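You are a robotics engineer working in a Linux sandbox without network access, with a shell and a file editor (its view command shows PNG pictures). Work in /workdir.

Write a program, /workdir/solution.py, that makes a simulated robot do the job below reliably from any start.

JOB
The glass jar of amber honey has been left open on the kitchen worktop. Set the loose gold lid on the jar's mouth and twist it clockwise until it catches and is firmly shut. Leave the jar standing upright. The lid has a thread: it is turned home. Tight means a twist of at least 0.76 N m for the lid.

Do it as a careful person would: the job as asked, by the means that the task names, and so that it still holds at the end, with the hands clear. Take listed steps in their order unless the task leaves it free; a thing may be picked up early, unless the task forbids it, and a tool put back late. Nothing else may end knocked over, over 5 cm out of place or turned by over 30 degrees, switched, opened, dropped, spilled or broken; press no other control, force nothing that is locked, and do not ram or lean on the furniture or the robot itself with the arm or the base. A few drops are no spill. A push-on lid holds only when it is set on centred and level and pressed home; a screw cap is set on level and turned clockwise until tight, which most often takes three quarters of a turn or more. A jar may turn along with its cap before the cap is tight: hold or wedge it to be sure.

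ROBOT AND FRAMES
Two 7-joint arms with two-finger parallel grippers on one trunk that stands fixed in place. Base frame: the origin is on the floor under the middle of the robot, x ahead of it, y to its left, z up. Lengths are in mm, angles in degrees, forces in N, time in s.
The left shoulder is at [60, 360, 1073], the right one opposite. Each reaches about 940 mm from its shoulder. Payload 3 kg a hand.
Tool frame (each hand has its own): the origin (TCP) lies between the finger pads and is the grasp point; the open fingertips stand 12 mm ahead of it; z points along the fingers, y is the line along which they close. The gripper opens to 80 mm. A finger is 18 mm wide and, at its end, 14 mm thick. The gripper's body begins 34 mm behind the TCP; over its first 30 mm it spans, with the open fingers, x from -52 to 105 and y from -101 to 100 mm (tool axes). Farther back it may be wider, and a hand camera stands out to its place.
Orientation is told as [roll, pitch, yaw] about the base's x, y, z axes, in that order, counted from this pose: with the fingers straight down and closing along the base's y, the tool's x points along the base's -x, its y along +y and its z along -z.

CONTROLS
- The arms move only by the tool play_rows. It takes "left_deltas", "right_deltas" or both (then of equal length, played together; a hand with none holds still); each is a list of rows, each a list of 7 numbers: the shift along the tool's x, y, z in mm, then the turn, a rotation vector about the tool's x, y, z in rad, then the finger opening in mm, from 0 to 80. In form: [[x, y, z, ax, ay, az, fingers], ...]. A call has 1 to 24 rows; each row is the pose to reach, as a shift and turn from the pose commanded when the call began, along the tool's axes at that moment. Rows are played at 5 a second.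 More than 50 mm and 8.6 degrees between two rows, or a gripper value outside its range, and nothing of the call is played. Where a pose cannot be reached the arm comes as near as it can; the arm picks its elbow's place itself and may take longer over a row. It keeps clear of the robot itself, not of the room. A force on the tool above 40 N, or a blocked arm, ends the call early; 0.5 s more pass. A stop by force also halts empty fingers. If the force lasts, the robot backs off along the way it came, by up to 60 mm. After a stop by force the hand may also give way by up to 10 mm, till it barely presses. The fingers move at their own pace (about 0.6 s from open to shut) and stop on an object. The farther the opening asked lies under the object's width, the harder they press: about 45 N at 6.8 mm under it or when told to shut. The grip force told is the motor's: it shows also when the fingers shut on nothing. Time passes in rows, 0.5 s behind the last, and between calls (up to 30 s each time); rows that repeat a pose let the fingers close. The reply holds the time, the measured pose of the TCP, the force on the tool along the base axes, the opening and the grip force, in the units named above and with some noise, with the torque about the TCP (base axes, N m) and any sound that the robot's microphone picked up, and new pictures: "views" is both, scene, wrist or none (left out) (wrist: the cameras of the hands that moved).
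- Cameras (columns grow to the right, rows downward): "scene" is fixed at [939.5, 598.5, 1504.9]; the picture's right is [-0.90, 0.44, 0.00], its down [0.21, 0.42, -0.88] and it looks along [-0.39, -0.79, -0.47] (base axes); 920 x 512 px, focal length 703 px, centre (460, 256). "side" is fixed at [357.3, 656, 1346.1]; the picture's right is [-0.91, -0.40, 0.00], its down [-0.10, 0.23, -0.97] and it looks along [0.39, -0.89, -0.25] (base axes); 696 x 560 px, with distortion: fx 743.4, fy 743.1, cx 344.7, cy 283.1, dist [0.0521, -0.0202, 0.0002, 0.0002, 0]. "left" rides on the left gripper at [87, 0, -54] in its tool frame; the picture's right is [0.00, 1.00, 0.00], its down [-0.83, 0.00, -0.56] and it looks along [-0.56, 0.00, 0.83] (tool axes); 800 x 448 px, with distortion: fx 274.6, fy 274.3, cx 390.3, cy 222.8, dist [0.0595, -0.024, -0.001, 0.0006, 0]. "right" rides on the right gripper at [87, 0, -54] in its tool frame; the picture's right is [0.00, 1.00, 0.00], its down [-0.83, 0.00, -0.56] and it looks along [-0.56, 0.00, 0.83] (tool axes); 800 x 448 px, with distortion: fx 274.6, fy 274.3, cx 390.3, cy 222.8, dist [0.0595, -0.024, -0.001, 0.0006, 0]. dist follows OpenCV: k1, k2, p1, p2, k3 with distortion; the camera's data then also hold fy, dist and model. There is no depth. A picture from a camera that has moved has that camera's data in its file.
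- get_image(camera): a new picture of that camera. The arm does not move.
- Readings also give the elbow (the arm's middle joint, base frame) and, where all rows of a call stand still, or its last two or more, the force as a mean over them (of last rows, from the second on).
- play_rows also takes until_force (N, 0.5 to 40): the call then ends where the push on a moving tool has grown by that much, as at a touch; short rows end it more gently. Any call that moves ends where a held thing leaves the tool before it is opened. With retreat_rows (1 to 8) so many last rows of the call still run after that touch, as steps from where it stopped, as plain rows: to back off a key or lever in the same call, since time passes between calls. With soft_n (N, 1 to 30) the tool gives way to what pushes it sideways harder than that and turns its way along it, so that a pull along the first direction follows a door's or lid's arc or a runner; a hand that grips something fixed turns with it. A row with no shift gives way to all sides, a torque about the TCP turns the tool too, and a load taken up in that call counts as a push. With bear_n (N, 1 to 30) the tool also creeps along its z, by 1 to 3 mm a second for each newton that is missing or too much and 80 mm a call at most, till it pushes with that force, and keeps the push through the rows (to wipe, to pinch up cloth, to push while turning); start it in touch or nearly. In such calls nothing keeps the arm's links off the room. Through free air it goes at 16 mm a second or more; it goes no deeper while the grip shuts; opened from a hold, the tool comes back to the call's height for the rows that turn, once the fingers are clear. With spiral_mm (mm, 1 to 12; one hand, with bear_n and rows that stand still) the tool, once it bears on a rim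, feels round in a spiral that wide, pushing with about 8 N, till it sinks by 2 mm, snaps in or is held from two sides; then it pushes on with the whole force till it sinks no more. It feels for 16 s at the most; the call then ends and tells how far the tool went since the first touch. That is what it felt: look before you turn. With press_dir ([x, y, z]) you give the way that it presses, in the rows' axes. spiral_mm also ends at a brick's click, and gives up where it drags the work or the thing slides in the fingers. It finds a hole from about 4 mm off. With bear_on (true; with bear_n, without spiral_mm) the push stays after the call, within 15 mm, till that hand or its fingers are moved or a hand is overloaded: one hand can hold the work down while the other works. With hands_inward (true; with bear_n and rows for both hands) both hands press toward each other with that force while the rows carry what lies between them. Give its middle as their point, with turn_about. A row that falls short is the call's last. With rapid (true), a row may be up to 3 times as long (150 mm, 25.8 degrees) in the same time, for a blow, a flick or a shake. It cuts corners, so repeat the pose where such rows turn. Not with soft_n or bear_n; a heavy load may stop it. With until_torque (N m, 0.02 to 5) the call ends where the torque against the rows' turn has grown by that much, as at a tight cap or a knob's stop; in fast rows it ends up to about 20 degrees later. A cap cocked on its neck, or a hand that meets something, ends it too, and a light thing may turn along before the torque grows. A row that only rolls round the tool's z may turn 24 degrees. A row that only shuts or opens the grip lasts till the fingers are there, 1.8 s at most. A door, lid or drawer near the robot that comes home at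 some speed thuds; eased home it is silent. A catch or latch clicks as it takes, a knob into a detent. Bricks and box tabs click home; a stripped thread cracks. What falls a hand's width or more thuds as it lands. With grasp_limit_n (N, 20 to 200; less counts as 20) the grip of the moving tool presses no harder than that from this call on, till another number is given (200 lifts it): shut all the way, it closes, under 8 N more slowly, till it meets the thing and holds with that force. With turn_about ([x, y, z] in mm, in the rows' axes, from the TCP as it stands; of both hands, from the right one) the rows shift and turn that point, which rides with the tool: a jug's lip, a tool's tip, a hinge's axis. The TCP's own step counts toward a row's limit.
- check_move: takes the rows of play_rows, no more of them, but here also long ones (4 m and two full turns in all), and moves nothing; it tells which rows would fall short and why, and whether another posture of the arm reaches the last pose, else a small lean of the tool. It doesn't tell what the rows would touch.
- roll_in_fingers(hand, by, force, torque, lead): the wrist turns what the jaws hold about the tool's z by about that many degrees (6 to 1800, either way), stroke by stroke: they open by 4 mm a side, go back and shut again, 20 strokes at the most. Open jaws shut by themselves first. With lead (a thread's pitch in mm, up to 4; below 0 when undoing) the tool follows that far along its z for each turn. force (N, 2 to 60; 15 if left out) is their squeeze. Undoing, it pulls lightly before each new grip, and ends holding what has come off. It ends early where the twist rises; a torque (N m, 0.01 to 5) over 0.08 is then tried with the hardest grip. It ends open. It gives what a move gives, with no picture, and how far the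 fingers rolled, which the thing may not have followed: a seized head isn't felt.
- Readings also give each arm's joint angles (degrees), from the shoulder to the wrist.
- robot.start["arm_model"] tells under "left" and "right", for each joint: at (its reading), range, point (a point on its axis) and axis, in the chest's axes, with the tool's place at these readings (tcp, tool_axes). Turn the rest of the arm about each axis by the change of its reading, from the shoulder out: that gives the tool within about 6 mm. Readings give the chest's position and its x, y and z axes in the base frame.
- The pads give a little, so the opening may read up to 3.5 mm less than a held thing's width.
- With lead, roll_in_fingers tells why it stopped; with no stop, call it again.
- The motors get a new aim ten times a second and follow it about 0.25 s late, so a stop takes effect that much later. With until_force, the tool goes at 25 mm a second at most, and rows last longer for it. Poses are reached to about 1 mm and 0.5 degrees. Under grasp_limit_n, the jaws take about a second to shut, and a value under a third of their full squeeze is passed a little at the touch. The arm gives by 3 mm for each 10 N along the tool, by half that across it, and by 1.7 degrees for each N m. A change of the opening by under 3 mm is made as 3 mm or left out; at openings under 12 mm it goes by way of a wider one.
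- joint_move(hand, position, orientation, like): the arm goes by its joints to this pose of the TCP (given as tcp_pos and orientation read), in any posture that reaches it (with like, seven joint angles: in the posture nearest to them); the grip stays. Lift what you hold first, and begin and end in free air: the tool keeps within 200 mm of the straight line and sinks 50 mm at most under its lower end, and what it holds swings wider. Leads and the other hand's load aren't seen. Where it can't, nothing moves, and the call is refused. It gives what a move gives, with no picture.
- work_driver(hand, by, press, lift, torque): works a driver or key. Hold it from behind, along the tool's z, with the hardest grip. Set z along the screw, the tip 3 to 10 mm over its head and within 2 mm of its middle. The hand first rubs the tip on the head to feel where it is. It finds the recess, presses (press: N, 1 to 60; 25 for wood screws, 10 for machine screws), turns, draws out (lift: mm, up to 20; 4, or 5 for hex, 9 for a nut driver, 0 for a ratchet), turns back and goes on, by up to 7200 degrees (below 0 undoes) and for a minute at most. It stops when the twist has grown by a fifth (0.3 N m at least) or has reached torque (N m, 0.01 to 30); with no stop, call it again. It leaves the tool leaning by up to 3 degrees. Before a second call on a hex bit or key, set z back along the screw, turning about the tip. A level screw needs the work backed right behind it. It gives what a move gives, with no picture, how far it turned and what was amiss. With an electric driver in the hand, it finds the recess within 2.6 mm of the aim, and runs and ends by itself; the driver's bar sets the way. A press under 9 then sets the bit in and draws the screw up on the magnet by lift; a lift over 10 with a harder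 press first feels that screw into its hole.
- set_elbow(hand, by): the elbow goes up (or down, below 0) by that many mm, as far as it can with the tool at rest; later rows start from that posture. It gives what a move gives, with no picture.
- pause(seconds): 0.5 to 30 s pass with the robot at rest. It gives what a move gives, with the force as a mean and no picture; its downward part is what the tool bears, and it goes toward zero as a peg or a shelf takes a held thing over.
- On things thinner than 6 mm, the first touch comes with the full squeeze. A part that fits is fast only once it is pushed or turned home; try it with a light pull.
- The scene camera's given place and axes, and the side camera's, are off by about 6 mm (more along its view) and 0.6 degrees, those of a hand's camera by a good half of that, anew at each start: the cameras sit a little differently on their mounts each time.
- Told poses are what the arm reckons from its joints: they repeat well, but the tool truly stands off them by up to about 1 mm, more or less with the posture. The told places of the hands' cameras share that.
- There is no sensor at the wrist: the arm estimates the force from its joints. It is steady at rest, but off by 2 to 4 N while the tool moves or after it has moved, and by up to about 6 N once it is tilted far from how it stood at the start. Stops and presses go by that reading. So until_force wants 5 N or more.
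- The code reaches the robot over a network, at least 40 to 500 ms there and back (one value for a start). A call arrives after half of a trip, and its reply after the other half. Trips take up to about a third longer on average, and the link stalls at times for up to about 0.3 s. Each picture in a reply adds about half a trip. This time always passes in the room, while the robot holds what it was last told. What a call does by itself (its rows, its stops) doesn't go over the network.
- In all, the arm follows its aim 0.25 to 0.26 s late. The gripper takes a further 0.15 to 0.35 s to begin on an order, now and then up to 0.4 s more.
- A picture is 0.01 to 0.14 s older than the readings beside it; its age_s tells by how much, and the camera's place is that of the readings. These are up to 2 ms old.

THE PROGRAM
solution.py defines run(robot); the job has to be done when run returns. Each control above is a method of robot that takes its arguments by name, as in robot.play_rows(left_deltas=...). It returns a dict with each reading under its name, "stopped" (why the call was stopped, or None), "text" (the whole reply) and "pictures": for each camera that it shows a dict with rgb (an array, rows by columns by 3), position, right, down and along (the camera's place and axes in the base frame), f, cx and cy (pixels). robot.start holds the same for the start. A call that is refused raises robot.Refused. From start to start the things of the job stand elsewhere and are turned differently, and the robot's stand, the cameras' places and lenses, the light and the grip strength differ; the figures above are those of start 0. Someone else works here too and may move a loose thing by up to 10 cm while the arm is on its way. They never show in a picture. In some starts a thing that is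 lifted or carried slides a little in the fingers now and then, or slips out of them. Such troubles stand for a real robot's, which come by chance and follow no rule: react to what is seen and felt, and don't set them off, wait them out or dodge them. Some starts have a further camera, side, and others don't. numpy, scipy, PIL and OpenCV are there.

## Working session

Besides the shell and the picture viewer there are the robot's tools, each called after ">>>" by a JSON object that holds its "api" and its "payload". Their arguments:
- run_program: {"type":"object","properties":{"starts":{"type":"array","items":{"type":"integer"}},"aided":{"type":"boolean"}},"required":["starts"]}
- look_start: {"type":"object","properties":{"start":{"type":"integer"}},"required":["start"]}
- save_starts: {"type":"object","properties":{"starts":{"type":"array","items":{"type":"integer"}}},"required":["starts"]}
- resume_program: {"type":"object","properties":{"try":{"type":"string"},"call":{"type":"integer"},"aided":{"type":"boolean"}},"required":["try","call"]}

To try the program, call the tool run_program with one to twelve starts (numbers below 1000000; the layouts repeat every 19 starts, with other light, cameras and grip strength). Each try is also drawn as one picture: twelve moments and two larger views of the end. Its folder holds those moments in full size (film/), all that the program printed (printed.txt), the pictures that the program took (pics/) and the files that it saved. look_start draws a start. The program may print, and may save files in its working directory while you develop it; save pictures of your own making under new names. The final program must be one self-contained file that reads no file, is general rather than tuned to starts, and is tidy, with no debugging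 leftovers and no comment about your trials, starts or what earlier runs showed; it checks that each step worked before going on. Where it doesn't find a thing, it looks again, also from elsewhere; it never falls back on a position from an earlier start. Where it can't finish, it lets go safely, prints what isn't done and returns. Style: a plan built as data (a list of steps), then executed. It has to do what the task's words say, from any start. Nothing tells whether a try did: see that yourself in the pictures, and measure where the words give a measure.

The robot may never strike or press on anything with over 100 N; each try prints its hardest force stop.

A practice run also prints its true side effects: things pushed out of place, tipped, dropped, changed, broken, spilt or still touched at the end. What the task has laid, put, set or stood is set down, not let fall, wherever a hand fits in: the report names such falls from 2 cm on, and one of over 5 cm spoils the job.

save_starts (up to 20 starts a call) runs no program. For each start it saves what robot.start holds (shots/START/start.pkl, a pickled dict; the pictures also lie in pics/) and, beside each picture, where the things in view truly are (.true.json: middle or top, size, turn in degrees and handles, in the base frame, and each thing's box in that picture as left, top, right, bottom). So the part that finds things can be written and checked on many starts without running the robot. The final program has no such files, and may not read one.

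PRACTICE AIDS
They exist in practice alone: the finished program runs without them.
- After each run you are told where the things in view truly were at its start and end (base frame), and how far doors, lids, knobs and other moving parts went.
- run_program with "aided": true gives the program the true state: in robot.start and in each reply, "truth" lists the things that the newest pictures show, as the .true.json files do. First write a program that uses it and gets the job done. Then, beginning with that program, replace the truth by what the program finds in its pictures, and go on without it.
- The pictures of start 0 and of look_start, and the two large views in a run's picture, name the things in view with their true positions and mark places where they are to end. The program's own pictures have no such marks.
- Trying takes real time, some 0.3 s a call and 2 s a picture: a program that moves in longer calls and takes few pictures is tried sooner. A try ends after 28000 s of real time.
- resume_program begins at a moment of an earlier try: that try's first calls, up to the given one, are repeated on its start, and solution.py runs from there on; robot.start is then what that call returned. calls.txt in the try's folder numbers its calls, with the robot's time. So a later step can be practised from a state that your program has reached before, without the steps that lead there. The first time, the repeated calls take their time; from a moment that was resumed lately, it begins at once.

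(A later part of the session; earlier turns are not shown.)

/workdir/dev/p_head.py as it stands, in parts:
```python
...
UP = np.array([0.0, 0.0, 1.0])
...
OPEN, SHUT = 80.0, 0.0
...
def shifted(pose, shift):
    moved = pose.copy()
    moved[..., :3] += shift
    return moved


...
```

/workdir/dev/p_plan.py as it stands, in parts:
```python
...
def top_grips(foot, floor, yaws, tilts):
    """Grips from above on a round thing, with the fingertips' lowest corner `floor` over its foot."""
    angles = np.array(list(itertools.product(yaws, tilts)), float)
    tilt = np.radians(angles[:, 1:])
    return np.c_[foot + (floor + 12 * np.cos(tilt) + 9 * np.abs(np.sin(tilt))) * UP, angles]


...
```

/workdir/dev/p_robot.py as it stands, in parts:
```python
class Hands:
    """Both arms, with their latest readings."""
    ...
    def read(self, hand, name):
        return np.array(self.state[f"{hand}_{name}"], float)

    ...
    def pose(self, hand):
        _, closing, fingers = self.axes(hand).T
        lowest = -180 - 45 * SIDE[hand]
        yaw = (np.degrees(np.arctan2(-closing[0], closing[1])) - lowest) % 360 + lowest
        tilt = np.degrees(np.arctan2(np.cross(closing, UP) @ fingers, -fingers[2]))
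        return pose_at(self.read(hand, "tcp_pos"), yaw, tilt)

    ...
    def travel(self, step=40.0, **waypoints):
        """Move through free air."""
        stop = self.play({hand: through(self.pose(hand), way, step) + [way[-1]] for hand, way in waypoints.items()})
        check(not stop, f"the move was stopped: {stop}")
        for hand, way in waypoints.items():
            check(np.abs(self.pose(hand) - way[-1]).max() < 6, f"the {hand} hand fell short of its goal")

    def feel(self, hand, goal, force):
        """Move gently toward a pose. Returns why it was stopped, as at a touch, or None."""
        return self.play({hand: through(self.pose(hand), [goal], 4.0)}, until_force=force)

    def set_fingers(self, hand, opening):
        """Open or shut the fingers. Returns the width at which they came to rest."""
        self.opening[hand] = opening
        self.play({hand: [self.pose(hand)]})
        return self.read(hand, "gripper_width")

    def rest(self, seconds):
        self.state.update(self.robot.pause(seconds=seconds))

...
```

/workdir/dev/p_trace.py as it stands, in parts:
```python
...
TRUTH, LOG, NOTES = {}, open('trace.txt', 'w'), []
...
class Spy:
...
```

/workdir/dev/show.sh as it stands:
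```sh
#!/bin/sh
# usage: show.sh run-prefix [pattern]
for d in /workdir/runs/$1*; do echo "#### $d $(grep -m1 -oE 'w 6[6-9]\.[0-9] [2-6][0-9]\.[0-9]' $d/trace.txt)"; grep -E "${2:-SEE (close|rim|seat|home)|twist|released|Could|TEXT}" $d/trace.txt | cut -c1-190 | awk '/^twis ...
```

```bash
cd /workdir/dev; ./show.sh 012_ | cut -c1-170; sed -n '/== choose/,$p' ../runs/012_start7/trace.txt | cut -c1-250
```

```text
#### /workdir/runs/012_start10 w 68.9 36.2
  SEE close jar [757.3 -52.  909.4] sure 0.6 err [ 0.3  0.  -0.6] tilt 0 yaw 19.0 
  SEE close jar [ 675.9 -102.8  909.4] sure 0.44 err [ 0.9 -2.8 -0.6] tilt 0 yaw 19.0 
  SEE rim jar [ 675.7 -101.2  909.9] sure 0.96 err [ 0.7 -1.2 -0.1] tilt 0 yaw 19.0 
  SEE rim jar [ 676.8 -101.8  910. ] sure 0.92 err [ 0.8 -1.8  0. ] tilt 0 yaw 19.0 
  SEE close lid [788.4  40.4 909.4] sure 0.64 err [ 2.4  0.4 -0.6] tilt 0 yaw 90.0 
  SEE seat lid [ 675.9 -102.2  997.5] sure 0.73 err [-0.1 -2.2 -0.5] tilt 0 yaw 35.0 axis [-1.8 -1.1] [-0.8 -0.4 87.4] [ 0.2  0.2 88. ]
0.57 0.83 0.84 0.66 0.54 0.64 0.86 0.96 1.09 1.17 released 1.04 0.96
  SEE home lid [ 677.1 -101.   994.6] sure 0.81 err [ 1.1 -2.  -1.4] tilt 0 yaw 133.0 axis [ 0.1 -0.5] [ 0.3  0.8 84.6]
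#### /workdir/runs/012_start11 w 68.0 36.3
  SEE close jar [ 813.3 -117.8  909.7] sure 0.32 err [-21.7  -2.8  -0.3] tilt 0 yaw 15.0 
Could not bring the jar within reach of both hands: it is no longer where it was seen
  SEE close jar [ 813.2 -118.3  909.7] sure 0.32 err [-21.8  -3.3  -0.3] tilt 0 yaw 15.0 
Could not bring the jar within reach of both hands: it is no longer where it was seen
  SEE close jar [ 813.2 -119.3  909.7] sure 0.32 err [-21.8  -4.3  -0.3] tilt 0 yaw 15.0 
Could not bring the jar within reach of both hands: it is no longer where it was seen
  SEE close jar [ 812.9 -118.3  909.7] sure 0.34 err [-22.1  -3.3  -0.3] tilt 0 yaw 15.0 
Could not bring the jar within reach of both hands: it is no longer where it was seen
  SEE close jar [ 834.  -116.1  909.7] sure 0.52 err [-1.  -1.1 -0.3] tilt 0 yaw 15.0 
  SEE close jar [704.9 -72.8 909.7] sure 0.51 err [-0.1 -2.8 -0.3] tilt 0 yaw 16.0 
  SEE rim jar [706.2 -70.9 910.7] sure 0.83 err [ 1.2 -0.9  0.7] tilt 0 yaw 16.0 
  SEE rim jar [707.8 -71.  911.3] sure 0.89 err [ 0.8 -1.   1.3] tilt 0 yaw 16.0 
  SEE close lid [732.4 126.3 909.7] sure 0.83 err [ 2.4  1.3 -0.3] tilt 0 yaw 90.0 
  SEE seat lid [707.3 -71.4 998.7] sure 0.78 err [ 0.3 -1.4  0.7] tilt 0 yaw 44.0 axis [-1.3 -1. ] [-0.5 -0.4 87.4] [-0.1 -0.2 87.9]
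0.64 0.87 0.85 0.96 0.82 0.52 0.61 0.64 1.06 1.08 1.27 released 1.2 1.16
  SEE home lid [708.3 -71.5 995.9] sure 0.84 err [ 0.3 -1.5  0.9] tilt 0 yaw 141.0 axis [-0.5 -0.3] [ 0.5 -0.5 84.6]
#### /workdir/runs/012_start2 w 68.9 35.8
  SEE close jar [ 798.8 -130.8  909.1] sure 0.69 err [-0.2  0.2 -0.9] tilt 0 yaw -152.0 
  SEE close jar [ 679.2 -104.7  909.1] sure 0.4 err [ 1.2 -5.7 -0.9] tilt 0 yaw -153.0 
  SEE rim jar [ 679.2 -100.5  909.1] sure 1.0 err [ 1.2 -1.5 -0.9] tilt 0 yaw -153.0 
  SEE rim jar [ 679.8 -100.7  909.5] sure 0.99 err [ 1.8 -1.7 -0.5] tilt 0 yaw -153.0 
  SEE close lid [732.3  71.5 909.1] sure 0.78 err [ 2.3  0.5 -0.9] tilt 0 yaw 90.0 
  SEE seat lid [ 679.8 -100.2  997.9] sure 0.65 err [ 1.8 -1.2 -0.1] tilt 0 yaw 45.0 axis [-0.4  0.6] [-0.   0.4 88.3] [ 0.2  0.9 88.4]
0.6 0.8 0.8 0.9 0.74 0.7 0.72 0.88 0.95 1.08 1.29 released 1.25 1.22
  SEE home lid [ 680.2 -100.1  994.7] sure 0.81 err [ 1.2 -1.1 -1.3] tilt 0 yaw 141.0 axis [-0.1 -0.5] [ 0.3  0.6 85.2]
#### /workdir/runs/012_start5 w 67.3 42.0
  SEE close jar [599.2 -79.5 910.1] sure 0.33 err [ -0.8 -14.5   0.1] tilt 0 yaw 179.0 
Could not hold the jar: it is no longer where it was seen
  SEE close jar [599.6 -70.  910.1] sure 0.48 err [-0.4 -5.   0.1] tilt 0 yaw 179.0 
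  SEE rim jar [601.1 -66.1 909.3] sure 0.99 err [ 1.1 -1.1 -0.7] tilt 0 yaw 179.0 
  SEE rim jar [602.7 -66.5 909.7] sure 0.93 err [ 0.7 -1.5 -0.3] tilt 0 yaw 179.0 
  SEE close lid [499.3  39.  910.1] sure 0.7 err [ 0.3 -1.   0.1] tilt 0 yaw 90.0 
  SEE seat lid [602.3 -66.2 997.6] sure 0.65 err [ 1.3 -1.2 -0.4] tilt 0 yaw 85.0 axis [-1.4  0.7] [-0.4  0.3 87.8] [ 0.2  0.7 88. ]
0.42 0.66 0.78 0.87 1.08 1.14 released 1.07 1.1
  SEE home lid [603.8 -65.8 994.6] sure 0.8 err [ 1.8 -0.8 -1.4] tilt 0 yaw -174.0 axis [ 0.9 -0.4] [ 1.1  0.7 84.9]
#### /workdir/runs/012_start6 w 67.8 43.2
  SEE close jar [819.4  54.4 910.1] sure 0.47 err [-3.6 -0.6  0.1] tilt 0 yaw 103.0 
  SEE close jar [ 679.5 -102.4  910.1] sure 0.51 err [ 0.5 -2.4  0.1] tilt 0 yaw 103.0 
  SEE rim jar [680.5 -99.2 908.8] sure 0.97 err [ 1.5  0.8 -1.2] tilt 0 yaw 103.0 
  SEE rim jar [681.3 -99.6 909. ] sure 0.95 err [ 1.3  0.4 -1. ] tilt 0 yaw 103.0 
  SEE close lid [731.1  -4.4 910.1] sure 0.42 err [ 1.1 -2.4  0.1] tilt 0 yaw 90.0 
  SEE seat lid [681.4 -99.5 996.2] sure 0.63 err [ 1.4  0.5 -1.8] tilt 0 yaw 95.0 axis [-0.7 -0.9] [ 0.1  0.1 87.2] [ 0.1  0.  87.9]
0.69 0.9 0.92 1.02 1.27 released 1.16 0.82
  SEE home lid [681.7 -99.3 993.9] sure 0.8 err [ 1.7  0.7 -2.1] tilt 0 yaw -164.0 axis [-0.  -1.1] [ 0.3  0.3 84.9]
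#### /workdir/runs/012_start7 
  SEE close jar [ 703.8 -182.2  909.4] sure 0.67 err [-1.2 -1.2 -0.6] tilt 0 yaw -12.0 
  SEE close jar [ 678.5 -114.4  909.4] sure 0.39 err [-0.5 -3.4 -0.6] tilt 0 yaw -15.0 
Could not hold the jar: it is no longer where it was seen
   TEXT ['the right wrist leant on something, up to 69 N', 'stops so far: 1']
Could not take the hands clear: the move was stopped: stopped in row 4 (right hand): the arm was blocked; the commanded pose is now the measured one
   TEXT ['the right wrist leant on something, up to 34 N', 'hardest press of base, trunk or arm so far: 32 N', 'stops so far: 2']
Could not take the hands clear: the move was stopped: stopped in row 2 (right hand): the arm was blocked (hand on something outside); the commanded pose is now the measur
   TEXT ['the right wrist leant on something, up to 37 N', 'hardest press of base, trunk or arm so far: 33 N', 'stops so far: 3']
Could not take the hands clear: the move was stopped: stopped in row 2 (right hand): the arm was blocked (hand on something outside); the commanded pose is now the measur
   TEXT ['the right wrist leant on something, up to 32 N', 'hardest press of base, trunk or arm so far: 33 N', 'stops so far: 4']
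Could not take the hands clear: the move was stopped: stopped in row 2 (right hand): the arm was blocked (hand on something outside); the commanded pose is now the measur
   TEXT ['the right wrist leant on something, up to 37 N', 'hardest press of base, trunk or arm so far: 34 N', 'stops so far: 5']
Could not take the hands clear: the move was stopped: stopped in row 2 (right hand): the arm was blocked (hand on something outside); the commanded pose is now the measur
#### /workdir/runs/012_start8 w 67.3 43.0
  SEE close jar [791.1  63.9 908.7] sure 0.46 err [ 0.1 -1.1 -1.3] tilt 0 yaw 39.0 
  SEE close jar [627.5 -72.4 908.7] sure 0.54 err [ 1.5 -2.4 -1.3] tilt 0 yaw 39.0 
  SEE rim jar [628.  -69.8 908.5] sure 0.93 err [ 2.   0.2 -1.5] tilt 0 yaw 39.0 
  SEE rim jar [629.8 -71.3 909.1] sure 0.94 err [ 1.8 -1.3 -0.9] tilt 0 yaw 39.0 
  SEE close lid [570.9  38.2 908.7] sure 0.83 err [ 0.9 -1.8 -1.3] tilt 0 yaw 90.0 
  SEE seat lid [629.2 -71.8 996.6] sure 0.64 err [ 1.2 -1.8 -1.4] tilt 0 yaw 95.0 axis [-1.8 -1.2] [-0.6 -0.5 87.4] [ 0.1 -0.2 87.7]
0.57 0.59 0.74 0.92 1.04 1.2 released 1.17 1.21
  SEE home lid [630.5 -70.7 993.7] sure 0.81 err [ 1.5 -0.7 -2.3] tilt 0 yaw -164.0 axis [-0.4 -0.6] [ 0.7  0.6 84.5]
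#### /workdir/runs/012_start9 w 69.4 39.2
  SEE close jar [796.4 -78.6 910.9] sure 0.54 err [-1.6  0.4  0.9] tilt 0 yaw 23.0 
  SEE close jar [697.2 -75.8 910.9] sure 0.61 err [ 0.2 -3.8  0.9] tilt 0 yaw 23.0 
  SEE rim jar [697.4 -71.7 908.9] sure 0.94 err [ 0.4  0.3 -1.1] tilt 0 yaw 23.0 
  SEE rim jar [697.8 -71.9 908.9] sure 0.91 err [ 0.8  0.1 -1.1] tilt 0 yaw 23.0 
  SEE close lid [663.3  39.1 910.9] sure 0.53 err [ 1.3 -0.9  0.9] tilt 0 yaw 90.0 
  SEE seat lid [697.4 -72.1 996.8] sure 0.68 err [ 0.4 -0.1 -1.2] tilt 0 yaw 95.0 axis [-0.6 -0.2] [-0.4 -0.2 87.9] [ 0.  -0.1 88. ]
0.44 0.59 0.83 0.86 0.94 1.1 released 0.94 0.95
  SEE home lid [698.  -72.1 993.5] sure 0.78 err [-0.  -0.1 -2.5] tilt 0 yaw -165.0 axis [-0.1 -0.8] [ 0.2 -0.2 84.6]
== choose where to work
layout Layout(carry=Carry(hand='right', grip=array([ 704.5, -181.9, 1004.4,    0. ,    0. ]), route=[array([0., 0., 8.]), array([-14.8,  40.9,   8. ]), array([-29.5,  81.9,   8. ])]), hold=array([ 674.6, -104.9,  960.1,  -95. ,  -82. ]), pick=array([
== bring the jar within reach of both hands
    39.9 right [ 704.1 -181.7 1082.8    0.1   -0.4] err [-0.4  0.2 -1.6  0.1 -0.4] F [ 0.4  0.4 -0.8] Tz -0.09 0.04 w 79.9 0.0 
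  SEE close jar [ 703.8 -182.2  909.4] sure 0.67 err [-1.2 -1.2 -0.6] tilt 0 yaw -12.0 
    45.3 right [ 703.5 -182.4 1004.5    0.     0.1] err [-0.3 -0.2  0.1  0.   0.1] F [0.2 0.5 0.7] Tz -0.09 0.09 w 79.9 0.0 
    47.5 right [ 703.7 -182.4 1005.     0.1    0.2] err [0.2 0.  0.5 0.1 0.1] F [-0.8 -1.   0.6] Tz -0.09 0.0 w 52.2 46.1 
    51.0 right [ 675.1  -99.5 1014.9   -0.     0.2] err [ 0.1  0.5  2.5 -0.   0.2] F [ 1.1 -2.1  4.2] Tz -0.12 0.04 w 52.2 45.6 
    52.4 right [ 675.3  -99.7 1014.8    0.     0. ] err [ 0.2 -0.2 94.4  0.  -0.2] F [ 1.5 -2.  -1.4] Tz -0.09 0.01 w 52.2 45.4 stopped in row 3 (right hand): the force on the tool changed by as much as was asked; the 
    54.0 right [ 675.5  -99.9 1014.8   -0.    -0.1] err [ 0.2 -0.2  0.  -0.  -0.1] F [ 0.8 -0.7 -1.3] Tz -0.07 0.02 w 79.9 0.0 
    57.6 right [ 574.1 -250.4 1179.3   25.2   20.2] err [-0.9 -0.4 -0.1  0.2  0.2] F [-0.4  0.8 -0.1] Tz -0.09 -0.12 w 79.9 0.1 
== hold the jar
    64.0 right [ 606.6 -182.8 1156.3  -95.   -81.8] err [-61.1   1.1 185.1  -0.    0.2] F [ 2.6 -4.   1.4] Tz -0.08 0.25 w 79.9 0.2 
    66.3 right [ 667.  -184.5  970.5  -95.   -81.9] err [-0.7 -0.6 -0.7 -0.   0.1] F [ 3.2 -3.   1.4] Tz -0.04 0.34 w 79.9 0.1 
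  SEE close jar [ 678.5 -114.4  909.4] sure 0.39 err [-0.5 -3.4 -0.6] tilt 0 yaw -15.0 
Could not hold the jar: it is no longer where it was seen
== take the hands clear
   TEXT ['the right wrist leant on something, up to 69 N', 'stops so far: 1']
    68.5 right [ 660.9 -248.9  981.8  -95.1  -81.8] err [  85.9    1.1 -197.6 -120.1 -101.8] F [ 3.5 -3.4 -0.2] Tz -0.03 0.25 w 79.9 0.1 stopped in row 4 (right hand): the arm was blocked; the commanded pose is now the measured
Could not take the hands clear: the move was stopped: stopped in row 4 (right hand): the arm was blocked; the commanded pose is now the measured one
== take the hands clear
   TEXT ['the right wrist leant on something, up to 34 N', 'hardest press of base, trunk or arm so far: 32 N', 'stops so far: 2']
    69.7 right [ 656.7 -248.1  983.2  -94.2  -82.1] err [  81.7    1.9 -196.2 -119.2 -102.1] F [ 2.8 -2.4  0.7] Tz -0.05 0.22 w 79.9 0.0 stopped in row 2 (right hand): the arm was blocked (hand on something outside); the comman
Could not take the hands clear: the move was stopped: stopped in row 2 (right hand): the arm was blocked (hand on something outside); the commanded pose is now the measured one
== take the hands clear
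   TEXT ['the right wrist leant on something, up to 37 N', 'hardest press of base, trunk or arm so far: 33 N', 'stops so far: 3']
    71.0 right [ 652.8 -247.6  984.9  -93.3  -82.6] err [  77.8    2.4 -194.5 -118.3 -102.6] F [ 1.7 -5.9 -0.3] Tz -0.01 0.13 w 79.9 0.0 stopped in row 2 (right hand): the arm was blocked (hand on something outside); the comman
Could not take the hands clear: the move was stopped: stopped in row 2 (right hand): the arm was blocked (hand on something outside); the commanded pose is now the measured one
== take the hands clear
   TEXT ['the right wrist leant on something, up to 32 N', 'hardest press of base, trunk or arm so far: 33 N', 'stops so far: 4']
    72.2 right [ 649.6 -247.   985.9  -92.7  -82.8] err [  74.6    3.  -193.5 -117.7 -102.8] F [ 2.7 -2.3  0.5] Tz -0.02 0.24 w 79.9 0.2 stopped in row 2 (right hand): the arm was blocked (hand on something outside); the comman
Could not take the hands clear: the move was stopped: stopped in row 2 (right hand): the arm was blocked (hand on something outside); the commanded pose is now the measured one
== take the hands clear
   TEXT ['the right wrist leant on something, up to 37 N', 'hardest press of base, trunk or arm so far: 34 N', 'stops so far: 5']
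    73.4 right [ 646.9 -246.6  987.3  -91.9  -83. ] err [  71.9    3.4 -192.1 -116.9 -103. ] F [ 2.  -2.2  1. ] Tz -0.03 0.11 w 79.9 0.0 stopped in row 2 (right hand): the arm was blocked (hand on something outside); the comman
Could not take the hands clear: the move was stopped: stopped in row 2 (right hand): the arm was blocked (hand on something outside); the commanded pose is now the measured one
```

View /workdir/runs/012_start7/film.png

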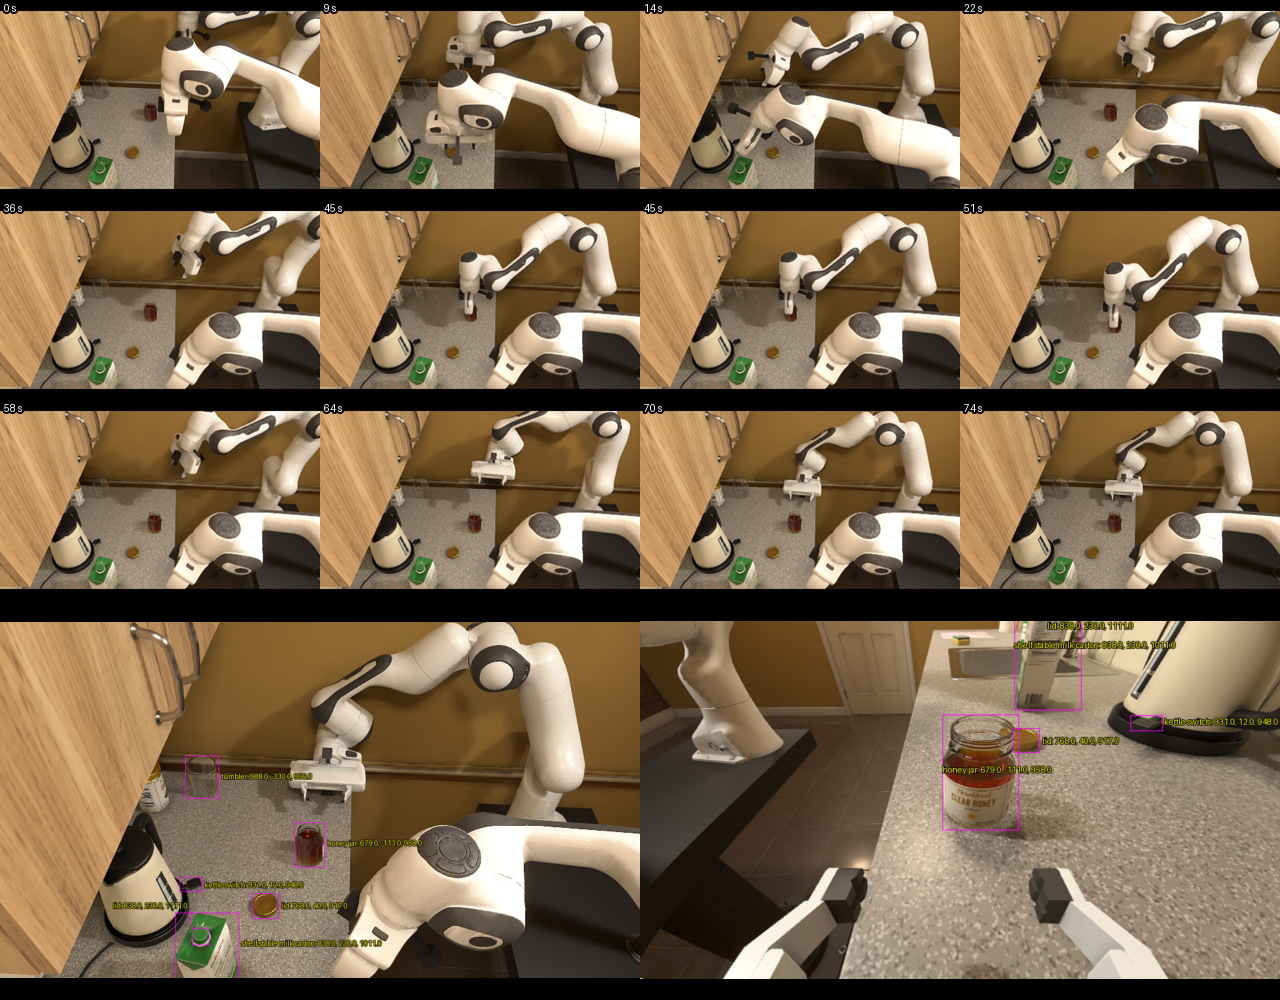

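```bash
cd /workdir/runs; for d in 011_* 012_*; do echo "## $d"; sed -n '/== bring the jar/,/== hold/p' $d/trace.txt | grep -E "^ +[0-9]" | tail -7 | head -6 | tail -5 | cut -c1-150; done
```

```text
## 011_start0
    39.3 right [ 753.1  -72.9 1007.6   -0.1    9.8] err [-0.8  0.   0.1 -0.1 -0.2] F [-0.4 -2.1  0.3] Tz -0.1 0.1 w 79.9 0.1 
    41.1 right [ 753.2  -73.4 1007.9    0.1   10.2] err [ 0.1 -0.5  0.3  0.2  0.4] F [-0.6 -1.5 -0.6] Tz -0.11 0.05 w 52.4 45.3 
    43.4 right [ 695.   -99.6 1014.6    0.1    9.9] err [ 0.   0.4 -0.9  0.1 -0.1] F [ 2.3 -0.1 -5.1] Tz -0.16 0.06 w 52.4 45.3 
    44.9 right [ 695.3  -99.8 1008.1    0.1   10. ] err [ 0.3 -0.2 86.  -0.   0.1] F [ 1.5 -0.5 -2.3] Tz -0.16 0.08 w 52.4 45.3 stopped in row 4 (righ
    46.3 right [ 695.3  -99.8 1008.1    0.1   10. ] err [0. 0. 0. 0. 0.] F [1.1 0.  0.3] Tz -0.16 0.04 w 79.6 0.1 
## 011_start1
## 011_start3
    41.9 left  [ 803.   113.  1007.5   44.8   29.8] err [ 0.1 -0.2 -0.3 -0.2 -0.2] F [-0.7  0.   0.7] Tz 0.03 0.04 w 80.0 0.1 
    44.0 left  [ 802.5  113.  1007.4   45.2   29.8] err [-0.5  0.  -0.1  0.4  0. ] F [ 0.  -0.8  0.6] Tz 0.08 0.04 w 52.9 35.0 
    48.7 left  [ 650.9   -9.8 1015.7   45.1   30.2] err [-0.1  0.2 -0.1  0.1  0.2] F [-0.6  0.9 -4.3] Tz -0.16 0.1 w 52.9 34.0 
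    50.3 left  [ 650.9   -9.6 1007.8   45.1   30.1] err [ 0.   0.2 86.9  0.  -0.1] F [-0.3  0.1 -3.6] Tz -0.04 0.1 w 52.9 35.0 stopped in row 4 (left 
    51.7 left  [ 651.    -9.6 1007.9   45.1   30.1] err [0.1 0.  0.1 0.  0. ] F [0.2 0.2 0.5] Tz -0.05 0.09 w 79.8 0.0 
## 011_start4
    36.5 right [ 801.2   77.5 1008.1   15.    39.7] err [ 0.4  0.6 -0.5  0.  -0.3] F [-2.7 -1.2 -1.6] Tz -0.09 0.28 w 80.0 0.0 
    38.1 right [ 801.4   77.  1008.6   15.    39.8] err [ 0.2 -0.5  0.5 -0.1  0.1] F [-2.6 -1.6 -2.3] Tz -0.1 0.12 w 53.3 41.6 
    43.1 right [ 642.2  -70.1 1015.8   15.    40.2] err [-0.8 -0.1 -0.8  0.   0.2] F [-0.5 -1.5 -7.4] Tz -0.22 0.22 w 53.3 41.4 
    44.5 right [ 643.3  -70.6 1008.6   15.    40.2] err [ 1.1 -0.5 87.   0.   0. ] F [-0.9 -1.6 -4.6] Tz -0.22 0.36 w 53.3 41.2 stopped in row 4 (righ
    45.7 right [ 642.5  -70.1 1008.4   15.    40.2] err [-0.8  0.5 -0.2  0.   0. ] F [-0.7 -1.6 -2. ] Tz -0.24 0.32 w 80.0 0.0 
## 012_start10
    39.1 right [ 757.3  -51.2 1006.7   -0.1   10.2] err [-0.   0.8  0.9 -0.1  0.2] F [-1.  -1.2  2.1] Tz 0.22 0.29 w 80.1 0.0 
    40.6 right [ 757.4  -51.8 1006.9   -0.1   10.2] err [ 0.1 -0.6  0.2 -0.1  0. ] F [-1.4 -1.3  4.3] Tz 0.23 0.28 w 52.3 35.9 
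    43.3 right [ 675.2  -99.9 1013.5    0.3    9.9] err [ 0.2  0.1 -0.3  0.3 -0.1] F [ 1.2  1.  -5. ] Tz 0.11 -0.12 w 52.3 35.6 
    44.8 right [ 675.7 -100.1 1006.9    0.4    9.8] err [ 0.5 -0.2 86.5  0.1 -0.1] F [ 0.4  0.3 -0.9] Tz 0.1 -0.05 w 52.3 35.9 stopped in row 4 (right
    46.2 right [ 675.7 -100.1 1007.     0.4    9.8] err [0.  0.  0.1 0.  0. ] F [0.4 0.4 1.9] Tz 0.08 -0.04 w 80.1 0.0 
## 012_start11
    69.6 right [ 834.  -115.9 1007.2    0.    20. ] err [0.  0.2 0.2 0.  0. ] F [-1.1 -0.6  1.6] Tz -0.06 0.03 w 79.9 0.0 
    71.2 right [ 833.7 -115.6 1007.1   -0.1   20.2] err [-0.3  0.3 -0.1 -0.2  0.2] F [-1.1  0.9  1.7] Tz -0.06 0.07 w 51.8 36.1 
    74.6 right [ 704.9  -70.5 1014.7   -0.2   20. ] err [-0.1 -0.5 -0.3 -0.2  0. ] F [ 0.4 -1.3 -4.1] Tz -0.16 0.19 w 51.8 35.8 
    76.0 right [ 705.   -70.2 1006.8   -0.2   20. ] err [ 0.1  0.3 86.1  0.   0. ] F [-0.7 -0.1 -0.5] Tz -0.16 0.09 w 51.8 36.2 stopped in row 4 (righ
    77.2 right [ 705.   -70.2 1007.    -0.2   20. ] err [0.  0.  0.2 0.  0. ] F [-0.6  0.   2.1] Tz -0.14 0.1 w 79.7 0.1 
## 012_start2
    40.4 right [ 798.8 -130.6 1005.7    0.3    9.9] err [-0.   0.2  0.2  0.3 -0.1] F [ 0.4  0.1 -3.3] Tz -0.04 -0.06 w 80.1 0.2 
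    41.9 right [ 798.7 -130.8 1005.5    0.3    9.9] err [-0.1 -0.2 -0.2  0.   0. ] F [ 0.1 -0.4 -3. ] Tz -0.03 -0.05 w 53.2 36.3 
    45.6 right [ 676.5  -99.5 1013.5   -0.2   10. ] err [-0.5  0.5 -0.  -0.2  0. ] F [ 0.  -1.4 -5.6] Tz 0.05 -0.09 w 53.2 36.4 
    47.2 right [ 677.5  -99.8 1005.6   -0.2   10. ] err [ 1.  -0.3 85.5 -0.  -0. ] F [-0.4 -2.1 -3.9] Tz -0.04 0.02 w 53.2 36.0 stopped in row 4 (righ
    48.6 right [ 677.5  -99.7 1005.6   -0.2   10. ] err [ 0.   0.1  0.  -0.  -0. ] F [-0.2 -1.9 -1.1] Tz -0.04 0.02 w 80.1 0.1 
## 012_start5
## 012_start6
    43.0 right [ 819.2   54.2 1008.5   15.1   39.9] err [ 0.  -0.3  0.   0.  -0.2] F [ 1.  -0.3 -1.2] Tz -0.14 -0.01 w 53.2 43.2 
    48.7 right [ 685.7  -97.7 1016.2   15.1   40. ] err [10.7  2.3  0.1  0.1  0. ] F [ 2.3  1.8 -4.5] Tz -0.11 -0.18 w 53.2 43.0 
    49.8 right [ 675.3 -100.4 1016.1   15.1   40. ] err [ 0.3 -0.4  0.   0.1  0. ] F [ 1.3  1.7 -6.3] Tz -0.11 -0.15 w 53.2 42.9 
    51.2 right [ 675.7  -99.7 1008.6   15.    40. ] err [ 0.4  0.7 87.5 -0.  -0. ] F [-0.6  1.9 -5.3] Tz -0.06 -0.2 w 53.2 42.9 stopped in row 4 (righ
    52.6 right [ 675.2 -100.5 1008.8   15.    40. ] err [-0.5 -0.8  0.2  0.   0. ] F [-0.6  0.9 -0.3] Tz -0.07 -0.15 w 80.0 0.1 
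## 012_start7
    45.3 right [ 703.5 -182.4 1004.5    0.     0.1] err [-0.3 -0.2  0.1  0.   0.1] F [0.2 0.5 0.7] Tz -0.09 0.09 w 79.9 0.0 
    47.5 right [ 703.7 -182.4 1005.     0.1    0.2] err [0.2 0.  0.5 0.1 0.1] F [-0.8 -1.   0.6] Tz -0.09 0.0 w 52.2 46.1 
    51.0 right [ 675.1  -99.5 1014.9   -0.     0.2] err [ 0.1  0.5  2.5 -0.   0.2] F [ 1.1 -2.1  4.2] Tz -0.12 0.04 w 52.2 45.6 
    52.4 right [ 675.3  -99.7 1014.8    0.     0. ] err [ 0.2 -0.2 94.4  0.  -0.2] F [ 1.5 -2.  -1.4] Tz -0.09 0.01 w 52.2 45.4 stopped in row 3 (righ
    54.0 right [ 675.5  -99.9 1014.8   -0.    -0.1] err [ 0.2 -0.2  0.  -0.  -0.1] F [ 0.8 -0.7 -1.3] Tz -0.07 0.02 w 79.9 0.0 
## 012_start8
    37.6 right [ 791.1   63.9 1006.7   29.9   30. ] err [-0.   0.   0.1 -0.1  0. ] F [-1.   0.9  2. ] Tz -0.11 -0.24 w 79.9 0.1 
    39.1 right [ 790.7   64.2 1007.    29.9   30.1] err [-0.4  0.3  0.3  0.1  0.1] F [-0.2  1.2  1.4] Tz -0.11 -0.17 w 52.5 42.9 
    43.7 right [ 624.7  -70.4 1013.5   29.9   30.1] err [-0.3 -0.4 -1.1 -0.1  0.1] F [-0.3  0.4 -3.3] Tz -0.07 -0.09 w 52.5 42.7 
    45.1 right [ 625.5  -70.4 1007.3   29.9   30.4] err [ 0.8  0.  87.6  0.   0.3] F [-0.5  1.  -2.4] Tz -0.05 -0.09 w 52.5 43.0 stopped in row 4 (rig
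    46.5 right [ 625.   -70.1 1007.5   29.9   30.1] err [-0.5  0.3  0.2 -0.  -0.3] F [-1.5  0.3  0.2] Tz -0.06 -0.18 w 79.5 0.1 
## 012_start9
    38.6 right [ 796.   -78.6 1009.1   -0.2   20.2] err [-0.4 -0.   0.8 -0.2  0.2] F [ 0.1 -0.1  0.7] Tz -0.08 0.21 w 79.9 0.0 
    40.1 right [ 795.8  -78.5 1009.     0.1   19.9] err [-0.2  0.1 -0.1  0.2 -0.3] F [ 0.7 -0.5  0.1] Tz -0.08 0.13 w 52.9 38.8 
    43.2 right [ 695.1  -69.6 1015.6    0.1   20.1] err [ 0.1  0.4 -0.7  0.1  0.1] F [ 0.   0.4 -5.2] Tz -0.11 0.05 w 52.9 39.1 
    44.8 right [ 695.3  -69.9 1009.3   -0.    20.2] err [ 0.2 -0.3 87.4 -0.1  0.1] F [ 0.5 -0.5 -2.7] Tz -0.13 0.13 w 52.9 39.0 stopped in row 4 (righ
    46.2 right [ 695.4  -70.  1009.4    0.    19.8] err [ 0.1 -0.1  0.1  0.  -0.4] F [0.3 0.2 0. ] Tz -0.13 0.08 w 79.9 0.0 
```

```bash
cd /workdir/dev; grep -E " (47.5|51.0|52.4) s" ../runs/012_start7/calls.txt; grep -E " (42.1|62.3|66.2) s" ../runs/010_start2/calls.txt
cat > x_carry.py <<'E'

def run(robot):
    r = Spy(robot); h = Hands(r); h.opening['right'] = SHUT
    def look():
        rep = r.get_image(camera='right'); t = TRUTH.get('jar')
        print(h.pose('right'), h.read('right','contact_force'), h.read('right','gripper_width'), t['centre'], t['tilt'], t['yaw'], t['foot_top_z'])
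    look()
    r.get_image(camera='scene')
    h.set_fingers('right', OPEN); look(); h.rest(1); look()
E
cat > xbuild.sh <<'E'
#!/bin/sh
cd /workdir/dev; cat p_head.py p_view.py p_fit.py p_room.py p_plan.py p_robot.py p_trace.py p_job.py $1 > ../solution.py
E
chmod +x xbuild.sh; ./xbuild.sh x_carry.py
```

```text
20 47.5 s play_rows
21 51.0 s play_rows
22 52.4 s play_rows
20 42.1 s play_rows
32 62.3 s play_rows
33 66.2 s play_rows
```

>>> {"api": "resume_program", "payload": {"try": "012_start7", "call": 21, "aided": true}}

```text
start 7: the program ran to its end; ended at 57 s after 6 calls; force stops 0; side effects: none; picture: runs/013_start7/film.png
truly, at the start (base frame, mm): honey jar middle [705.0, -181.0, 958.0], turned -12.0 degrees; lid middle [838.0, 230.0, 1111.0], turned -100.0 degrees; shelf stable milk carton middle [838.0, 230.0, 1011.0], turned -100.0 degrees; lid middle [768.0, 40.0, 917.0], turned 90.0 degrees
truly, at the end (base frame, mm): honey jar middle [679.0, -111.0, 958.0], turned -15.0 degrees; lid middle [768.0, 40.0, 917.0], turned 90.0 degrees; lid middle [838.0, 230.0, 1111.0], turned -100.0 degrees; kettle switch middle [931.0, 12.0, 948.0], turned to 0.0 degrees (shut 0.0, open 14.0); shelf stable milk carton middle [838.0, 230.0, 1011.0], turned -100.0 degrees; kettle middle [1028.0, 37.0, 1024.0], turned -90.0 degrees; tumbler middle [988.0, -330.0, 956.0], turned 90.0 degrees; kettle base middle [1028.0, 68.0, 921.0], turned -90.0 degrees; kettle lid middle [1029.0, 65.0, 1125.0], turned to -0.0 degrees (shut 0.0, open 82.0)
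truly, parts that move: kettle lid turns from 0 (shut) to 82 (open) degrees: -0 at the start, -0 to -0 on the way, -0 at the end; kettle switch turns from 0 (shut) to 14 (open) degrees: 0 at the start, 0 to 0 on the way, 0 at the end
[ 675.1  -99.5 1014.9   -0.     0.2] [ 1.1 -2.1  4.2] 52.2 [678.0, -105.0, 961.0] 8 -14.0 [907.0, 1015.0]
[ 675.2  -99.6 1011.9    0.     0.1] [0.  0.7 1. ] 79.9 [679.0, -111.0, 958.0] 0 -15.0 [910.0, 1006.0]
[ 675.2  -99.6 1012.     0.     0.1] [0.  0.7 0.9] 79.9 [679.0, -111.0, 958.0] 0 -15.0 [910.0, 1006.0]
```

>>> {"api": "resume_program", "payload": {"try": "010_start2", "call": 33, "aided": true}}

```text
start 2: the program ran to its end; ended at 72 s after 6 calls; force stops 0; side effects: none; picture: runs/014_start2/film.png
truly, at the start (base frame, mm): honey jar middle [799.0, -131.0, 958.0], turned -152.0 degrees; lid middle [838.0, 180.0, 1111.0], turned -100.0 degrees; shelf stable milk carton middle [838.0, 180.0, 1011.0], turned -100.0 degrees; lid middle [730.0, 71.0, 917.0], turned 90.0 degrees
truly, at the end (base frame, mm): honey jar middle [736.0, -101.0, 958.0], turned -168.0 degrees; lid middle [730.0, 71.0, 917.0], turned 90.0 degrees; kettle switch middle [931.0, -37.0, 948.0], turned to 0.0 degrees (shut 0.0, open 14.0); lid middle [838.0, 180.0, 1111.0], turned -100.0 degrees; shelf stable milk carton middle [838.0, 180.0, 1011.0], turned -100.0 degrees; tumbler middle [950.0, -299.0, 956.0], turned 90.0 degrees; kettle middle [1028.0, -13.0, 1024.0], turned -90.0 degrees; kettle base middle [1028.0, 18.0, 921.0], turned -90.0 degrees; kettle lid middle [1028.0, 15.0, 1125.0], turned to -0.0 degrees (shut 0.0, open 82.0); lid middle [1078.0, -239.0, 1030.0], turned -80.0 degrees; cocoa tin middle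 [1078.0, -239.0, 973.0], turned -80.0 degrees
truly, parts that move: kettle switch turns from 0 (shut) to 14 (open) degrees: 0 at the start, 0 to 0 on the way, 0 at the end; kettle lid turns from 0 (shut) to 82 (open) degrees: -0 at the start, -0 to -0 on the way, -0 at the end
[ 675.2 -100.5 1013.3   -0.    10. ] [ 2.1 -1.3 -1.6] 51.5 [709.0, -101.0, 965.0] 30 -165.0 [903.0, 1028.0]
[ 675.3 -100.5 1013.2   -0.    10.1] [ 1.4 -2.  -1.1] 80.1 [736.0, -101.0, 958.0] 0 -168.0 [910.0, 1006.0]
[ 675.3 -100.5 1013.2   -0.    10.1] [ 1.4 -2.  -0.9] 80.1 [736.0, -101.0, 958.0] 0 -168.0 [910.0, 1006.0]
```

```bash
cd /workdir/dev; cat > x_carry.py <<'E'

def run(robot):
    r = Spy(robot); h = Hands(r)
    def look(tag=''):
        rep = r.get_image(camera='right'); t = TRUTH.get('jar'); p = h.pose('right')
        print(tag, h.state['time_s'], p[:3], h.read('right','contact_force')[2], h.read('right','gripper_width'), np.array(t['centre']) - p[:3], t['tilt'], t['yaw'])
    p0 = h.pose('right'); foot = np.r_[p0[:2], 910]
    for floor in (80, 77, 74, 71):
        g = top_grips(foot, floor, [0], [0])[0]
        h.travel(step=6, right=[g]); h.set_fingers('right', SHUT); look(floor); h.set_fingers('right', OPEN)
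    g = top_grips(foot, 77, [0], [0])[0]
    for k in range(3):
        t = TRUTH['jar']; g[:2] = t['centre'][:2]
        h.travel(step=6, right=[g]); h.set_fingers('right', SHUT); look('grip')
        try:
            h.travel(step=12, right=[shifted(g, 25 * UP)]); look('up')
            for d in (-50, -100, -50, 0):
                h.travel(step=12, right=[shifted(g, [d, 0, 25])]); look(d)
            h.feel('right', shifted(g, -5 * UP), 6); look('down')
        except Setback as e: print(e); look('lost')
        h.set_fingers('right', OPEN); look('open')
E
./xbuild.sh x_carry.py
```

```text
(no output)
```

>>> {"api": "resume_program", "payload": {"try": "010_start2", "call": 19, "aided": true}}

```text
start 2: the program ran to its end; ended at 110 s after 61 calls; force stops 0; side effects: none; picture: runs/015_start2/film.png
truly, at the start (base frame, mm): honey jar middle [799.0, -131.0, 958.0], turned -152.0 degrees; lid middle [838.0, 180.0, 1111.0], turned -100.0 degrees; shelf stable milk carton middle [838.0, 180.0, 1011.0], turned -100.0 degrees; lid middle [730.0, 71.0, 917.0], turned 90.0 degrees
truly, at the end (base frame, mm): honey jar middle [734.0, -131.0, 958.0], turned -165.0 degrees; lid middle [730.0, 71.0, 917.0], turned 90.0 degrees; kettle switch middle [931.0, -37.0, 948.0], turned to 0.0 degrees (shut 0.0, open 14.0); lid middle [838.0, 180.0, 1111.0], turned -100.0 degrees; tumbler middle [950.0, -299.0, 956.0], turned 90.0 degrees; shelf stable milk carton middle [838.0, 180.0, 1011.0], turned -100.0 degrees; kettle middle [1028.0, -13.0, 1024.0], turned -90.0 degrees; kettle lid middle [1028.0, 15.0, 1125.0], turned to -0.0 degrees (shut 0.0, open 82.0); kettle base middle [1028.0, 18.0, 921.0], turned -90.0 degrees;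 lid middle [1078.0, -239.0, 1030.0], turned -80.0 degrees; cocoa tin middle [1078.0, -239.0, 973.0], turned -80.0 degrees
truly, parts that move: kettle switch turns from 0 (shut) to 14 (open) degrees: 0 at the start, 0 to 0 on the way, 0 at the end; kettle lid turns from 0 (shut) to 82 (open) degrees: -0 at the start, -0 to -0 on the way, -0 at the end
80 43.6 [ 799.1 -130.9 1002.1] -2.6 55.2 [ -0.1  -0.1 -44.1] 0 -152.0
77 48.3 [ 799.1 -131.   999.3] -2.1 57.4 [ -0.1   0.  -41.3] 0 -152.0
74 53.0 [ 799.2 -131.1  996. ] -0.6 59.9 [ -0.2   0.1 -38. ] 0 -152.0
71 57.5 [ 799.1 -131.8  993.5] 0.0 62.2 [ -0.1  -0.2 -35.5] 0 -152.0
grip 62.2 [ 799.  -131.7  998.5] -1.8 58.0 [  0.   -0.3 -40.5] 0 -152.0
up 64.6 [ 799.  -132.7 1023.6] -5.9 53.2 [  0.    0.7 -46.6] 0 -154.0
-50 66.8 [ 748.6 -132.2 1024.1] -3.8 53.2 [  0.4   0.2 -47.1] 0 -154.0
-100 69.1 [ 699.5 -131.7 1024.4] -6.4 53.2 [  0.5   0.7 -47.4] 0 -154.0
-50 71.4 [ 748.3 -131.4 1023.4] -4.4 53.2 [ -0.3   0.4 -47.4] 0 -154.0
0 73.7 [ 799.7 -131.9 1024.5] -5.7 53.2 [  0.3  -0.1 -47.5] 0 -154.0
down 76.3 [ 799.4 -132.1 1005.2] -4.2 53.2 [  0.6   0.1 -47.2] 0 -154.0
open 78.1 [ 799.4 -132.1 1005.3] -1.5 80.1 [  0.6   0.1 -47.3] 0 -154.0
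grip 81.5 [ 799.4 -131.9  999.2] -2.5 57.4 [  0.6  -0.1 -41.2] 0 -154.0
up 83.4 [ 800.  -132.3 1023. ] -7.0 53.2 [  0.    0.3 -47. ] 0 -156.0
-50 86.5 [ 750.6 -131.5 1024.3] -5.2 52.4 [  0.4   0.5 -48.3] 0 -160.0
-100 88.8 [ 699.7 -133.1 1024.6] -3.0 52.4 [ -0.7   0.1 -48.6] 0 -160.0
-50 91.1 [ 749.4 -131.9 1024. ] -4.9 52.4 [  0.6  -0.1 -49. ] 0 -160.0
0 93.3 [ 800.6 -131.2 1023.7] -6.5 52.4 [  0.4   0.2 -48.7] 0 -160.0
down 95.8 [ 799.6 -131.6 1006.6] -4.4 52.4 [  0.4  -0.4 -48.6] 0 -160.0
open 97.6 [ 799.6 -131.6 1006.7] -1.8 79.5 [  0.4   0.6 -48.7] 0 -160.0
grip 100.9 [ 800.3 -131.4  999.8] 1.8 56.0 [ -0.3   0.4 -41.8] 0 -162.0
up 103.4 [ 800.4 -131.2 1022.4] -5.1 53.2 [ -1.4   0.2 -45.4] 1 -164.0
-50 106.2 [ 750.1 -130.5 1024. ] -5.1 51.5 [ -1.1  -0.5 -47. ] 0 -165.0
the move was stopped: stopped in row 5 (right hand): the held thing left the tool; the commanded pose is now the measured one
lost 108.2 [ 706.7 -131.3 1024.1] -1.0 0.0 [ 27.3   0.3 -66.1] 0 -165.0
open 110.0 [ 706.6 -131.  1024. ] -1.0 79.5 [ 27.4   0.  -66. ] 0 -165.0
```

```bash
cd /workdir/dev; sed -n '/== pick up/,/== set/p' ../runs/012_start2/trace.txt | cut -c1-150; sed -n 28,45p ../runs/012_start2/calls.txt
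cat > x_lid.py <<'E'

def run(robot):
    r = Spy(robot); h = Hands(r); h.opening['right'] = SHUT
    def look(tag=''):
        rep = r.get_image(camera='left'); t = TRUTH.get('lid'); p = h.pose('left')
        print(tag, h.state['time_s'], p[:3], h.read('left','gripper_width'), t['centre'], np.array(t['centre']) - p[:3], t['tilt'], t['yaw'])
    home = np.array([740., 70, 910])
    look()
    for k in range(10):
        t = TRUTH['lid']
        if t['tilt'] > 5 or np.linalg.norm(np.array(t['centre'])[:2] - home[:2]) > 100: break
        g = top_grips(np.r_[t['centre'][:2], 910], 1.5, [-15], [22])[0]
        h.travel(step=20, left=[shifted(g, 40 * UP)]); h.feel('left', g, 10); h.set_fingers('left', SHUT); look('grip')
        a = top_grips(home, 1.5, [-15], [22])[0]
        try:
            for j in range(4):
                h.travel(step=25, left=[shifted(a, [0, 0, 108]), shifted(a, [-50, -30, 108]), shifted(a, [0, 30, 108]), shifted(a, [0, 0, 108])]); look('round')
            h.travel(step=25, left=[shifted(a, 15 * UP)]); h.feel('left', shifted(a, -2 * UP), 6)
        except Setback as e: print(str(e)[:100]); look('lost')
        h.set_fingers('left', OPEN); look('open')
E
./xbuild.sh x_lid.py
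```

```text
== pick up the lid
    71.0 left  [702.8  79.8 998.9 -15.   22.1] err [-0.5 -0.4 -0.4 -0.   0.1] F [ 1.  -0.2  0.8] Tz 0.09 0.02 w 80.1 0.1 
  SEE close lid [732.3  71.5 909.1] sure 0.78 err [ 2.3  0.5 -0.9] tilt 0 yaw 90.0 
    76.2 left  [732.9  72.4 925.2 -15.   22.2] err [ 0.6  0.9  0.1 -0.   0.2] F [ 1.8 -0.7  1.3] Tz 0.21 0.06 w 80.1 0.0 
    77.8 left  [732.7  72.2 925.6 -15.   21.9] err [-0.2 -0.2  0.4  0.  -0.3] F [ 0.4 -2.1  2. ] Tz -0.01 0.04 w 57.7 35.6 
    81.8 left  [ 680.2 -100.8 1032.7  -60.1   21.9] err [ 0.4 -0.1 -0.9 -0.1  0. ] F [-0.6 -0.7  0.2] Tz -0.12 0.05 w 57.7 36.6 
== set the lid on the mouth
28 63.6 s play_rows
29 63.8 s get_image
30 65.7 s play_rows
31 67.6 s play_rows
32 67.8 s get_image
33 71.0 s play_rows
34 71.3 s get_image
35 76.2 s play_rows
36 77.8 s play_rows
37 81.8 s play_rows
38 82.1 s get_image
39 83.8 s play_rows
40 84.1 s get_image
41 85.3 s play_rows
42 85.6 s get_image
43 87.6 s play_rows
44 87.9 s get_image
45 89.5 s play_rows
```

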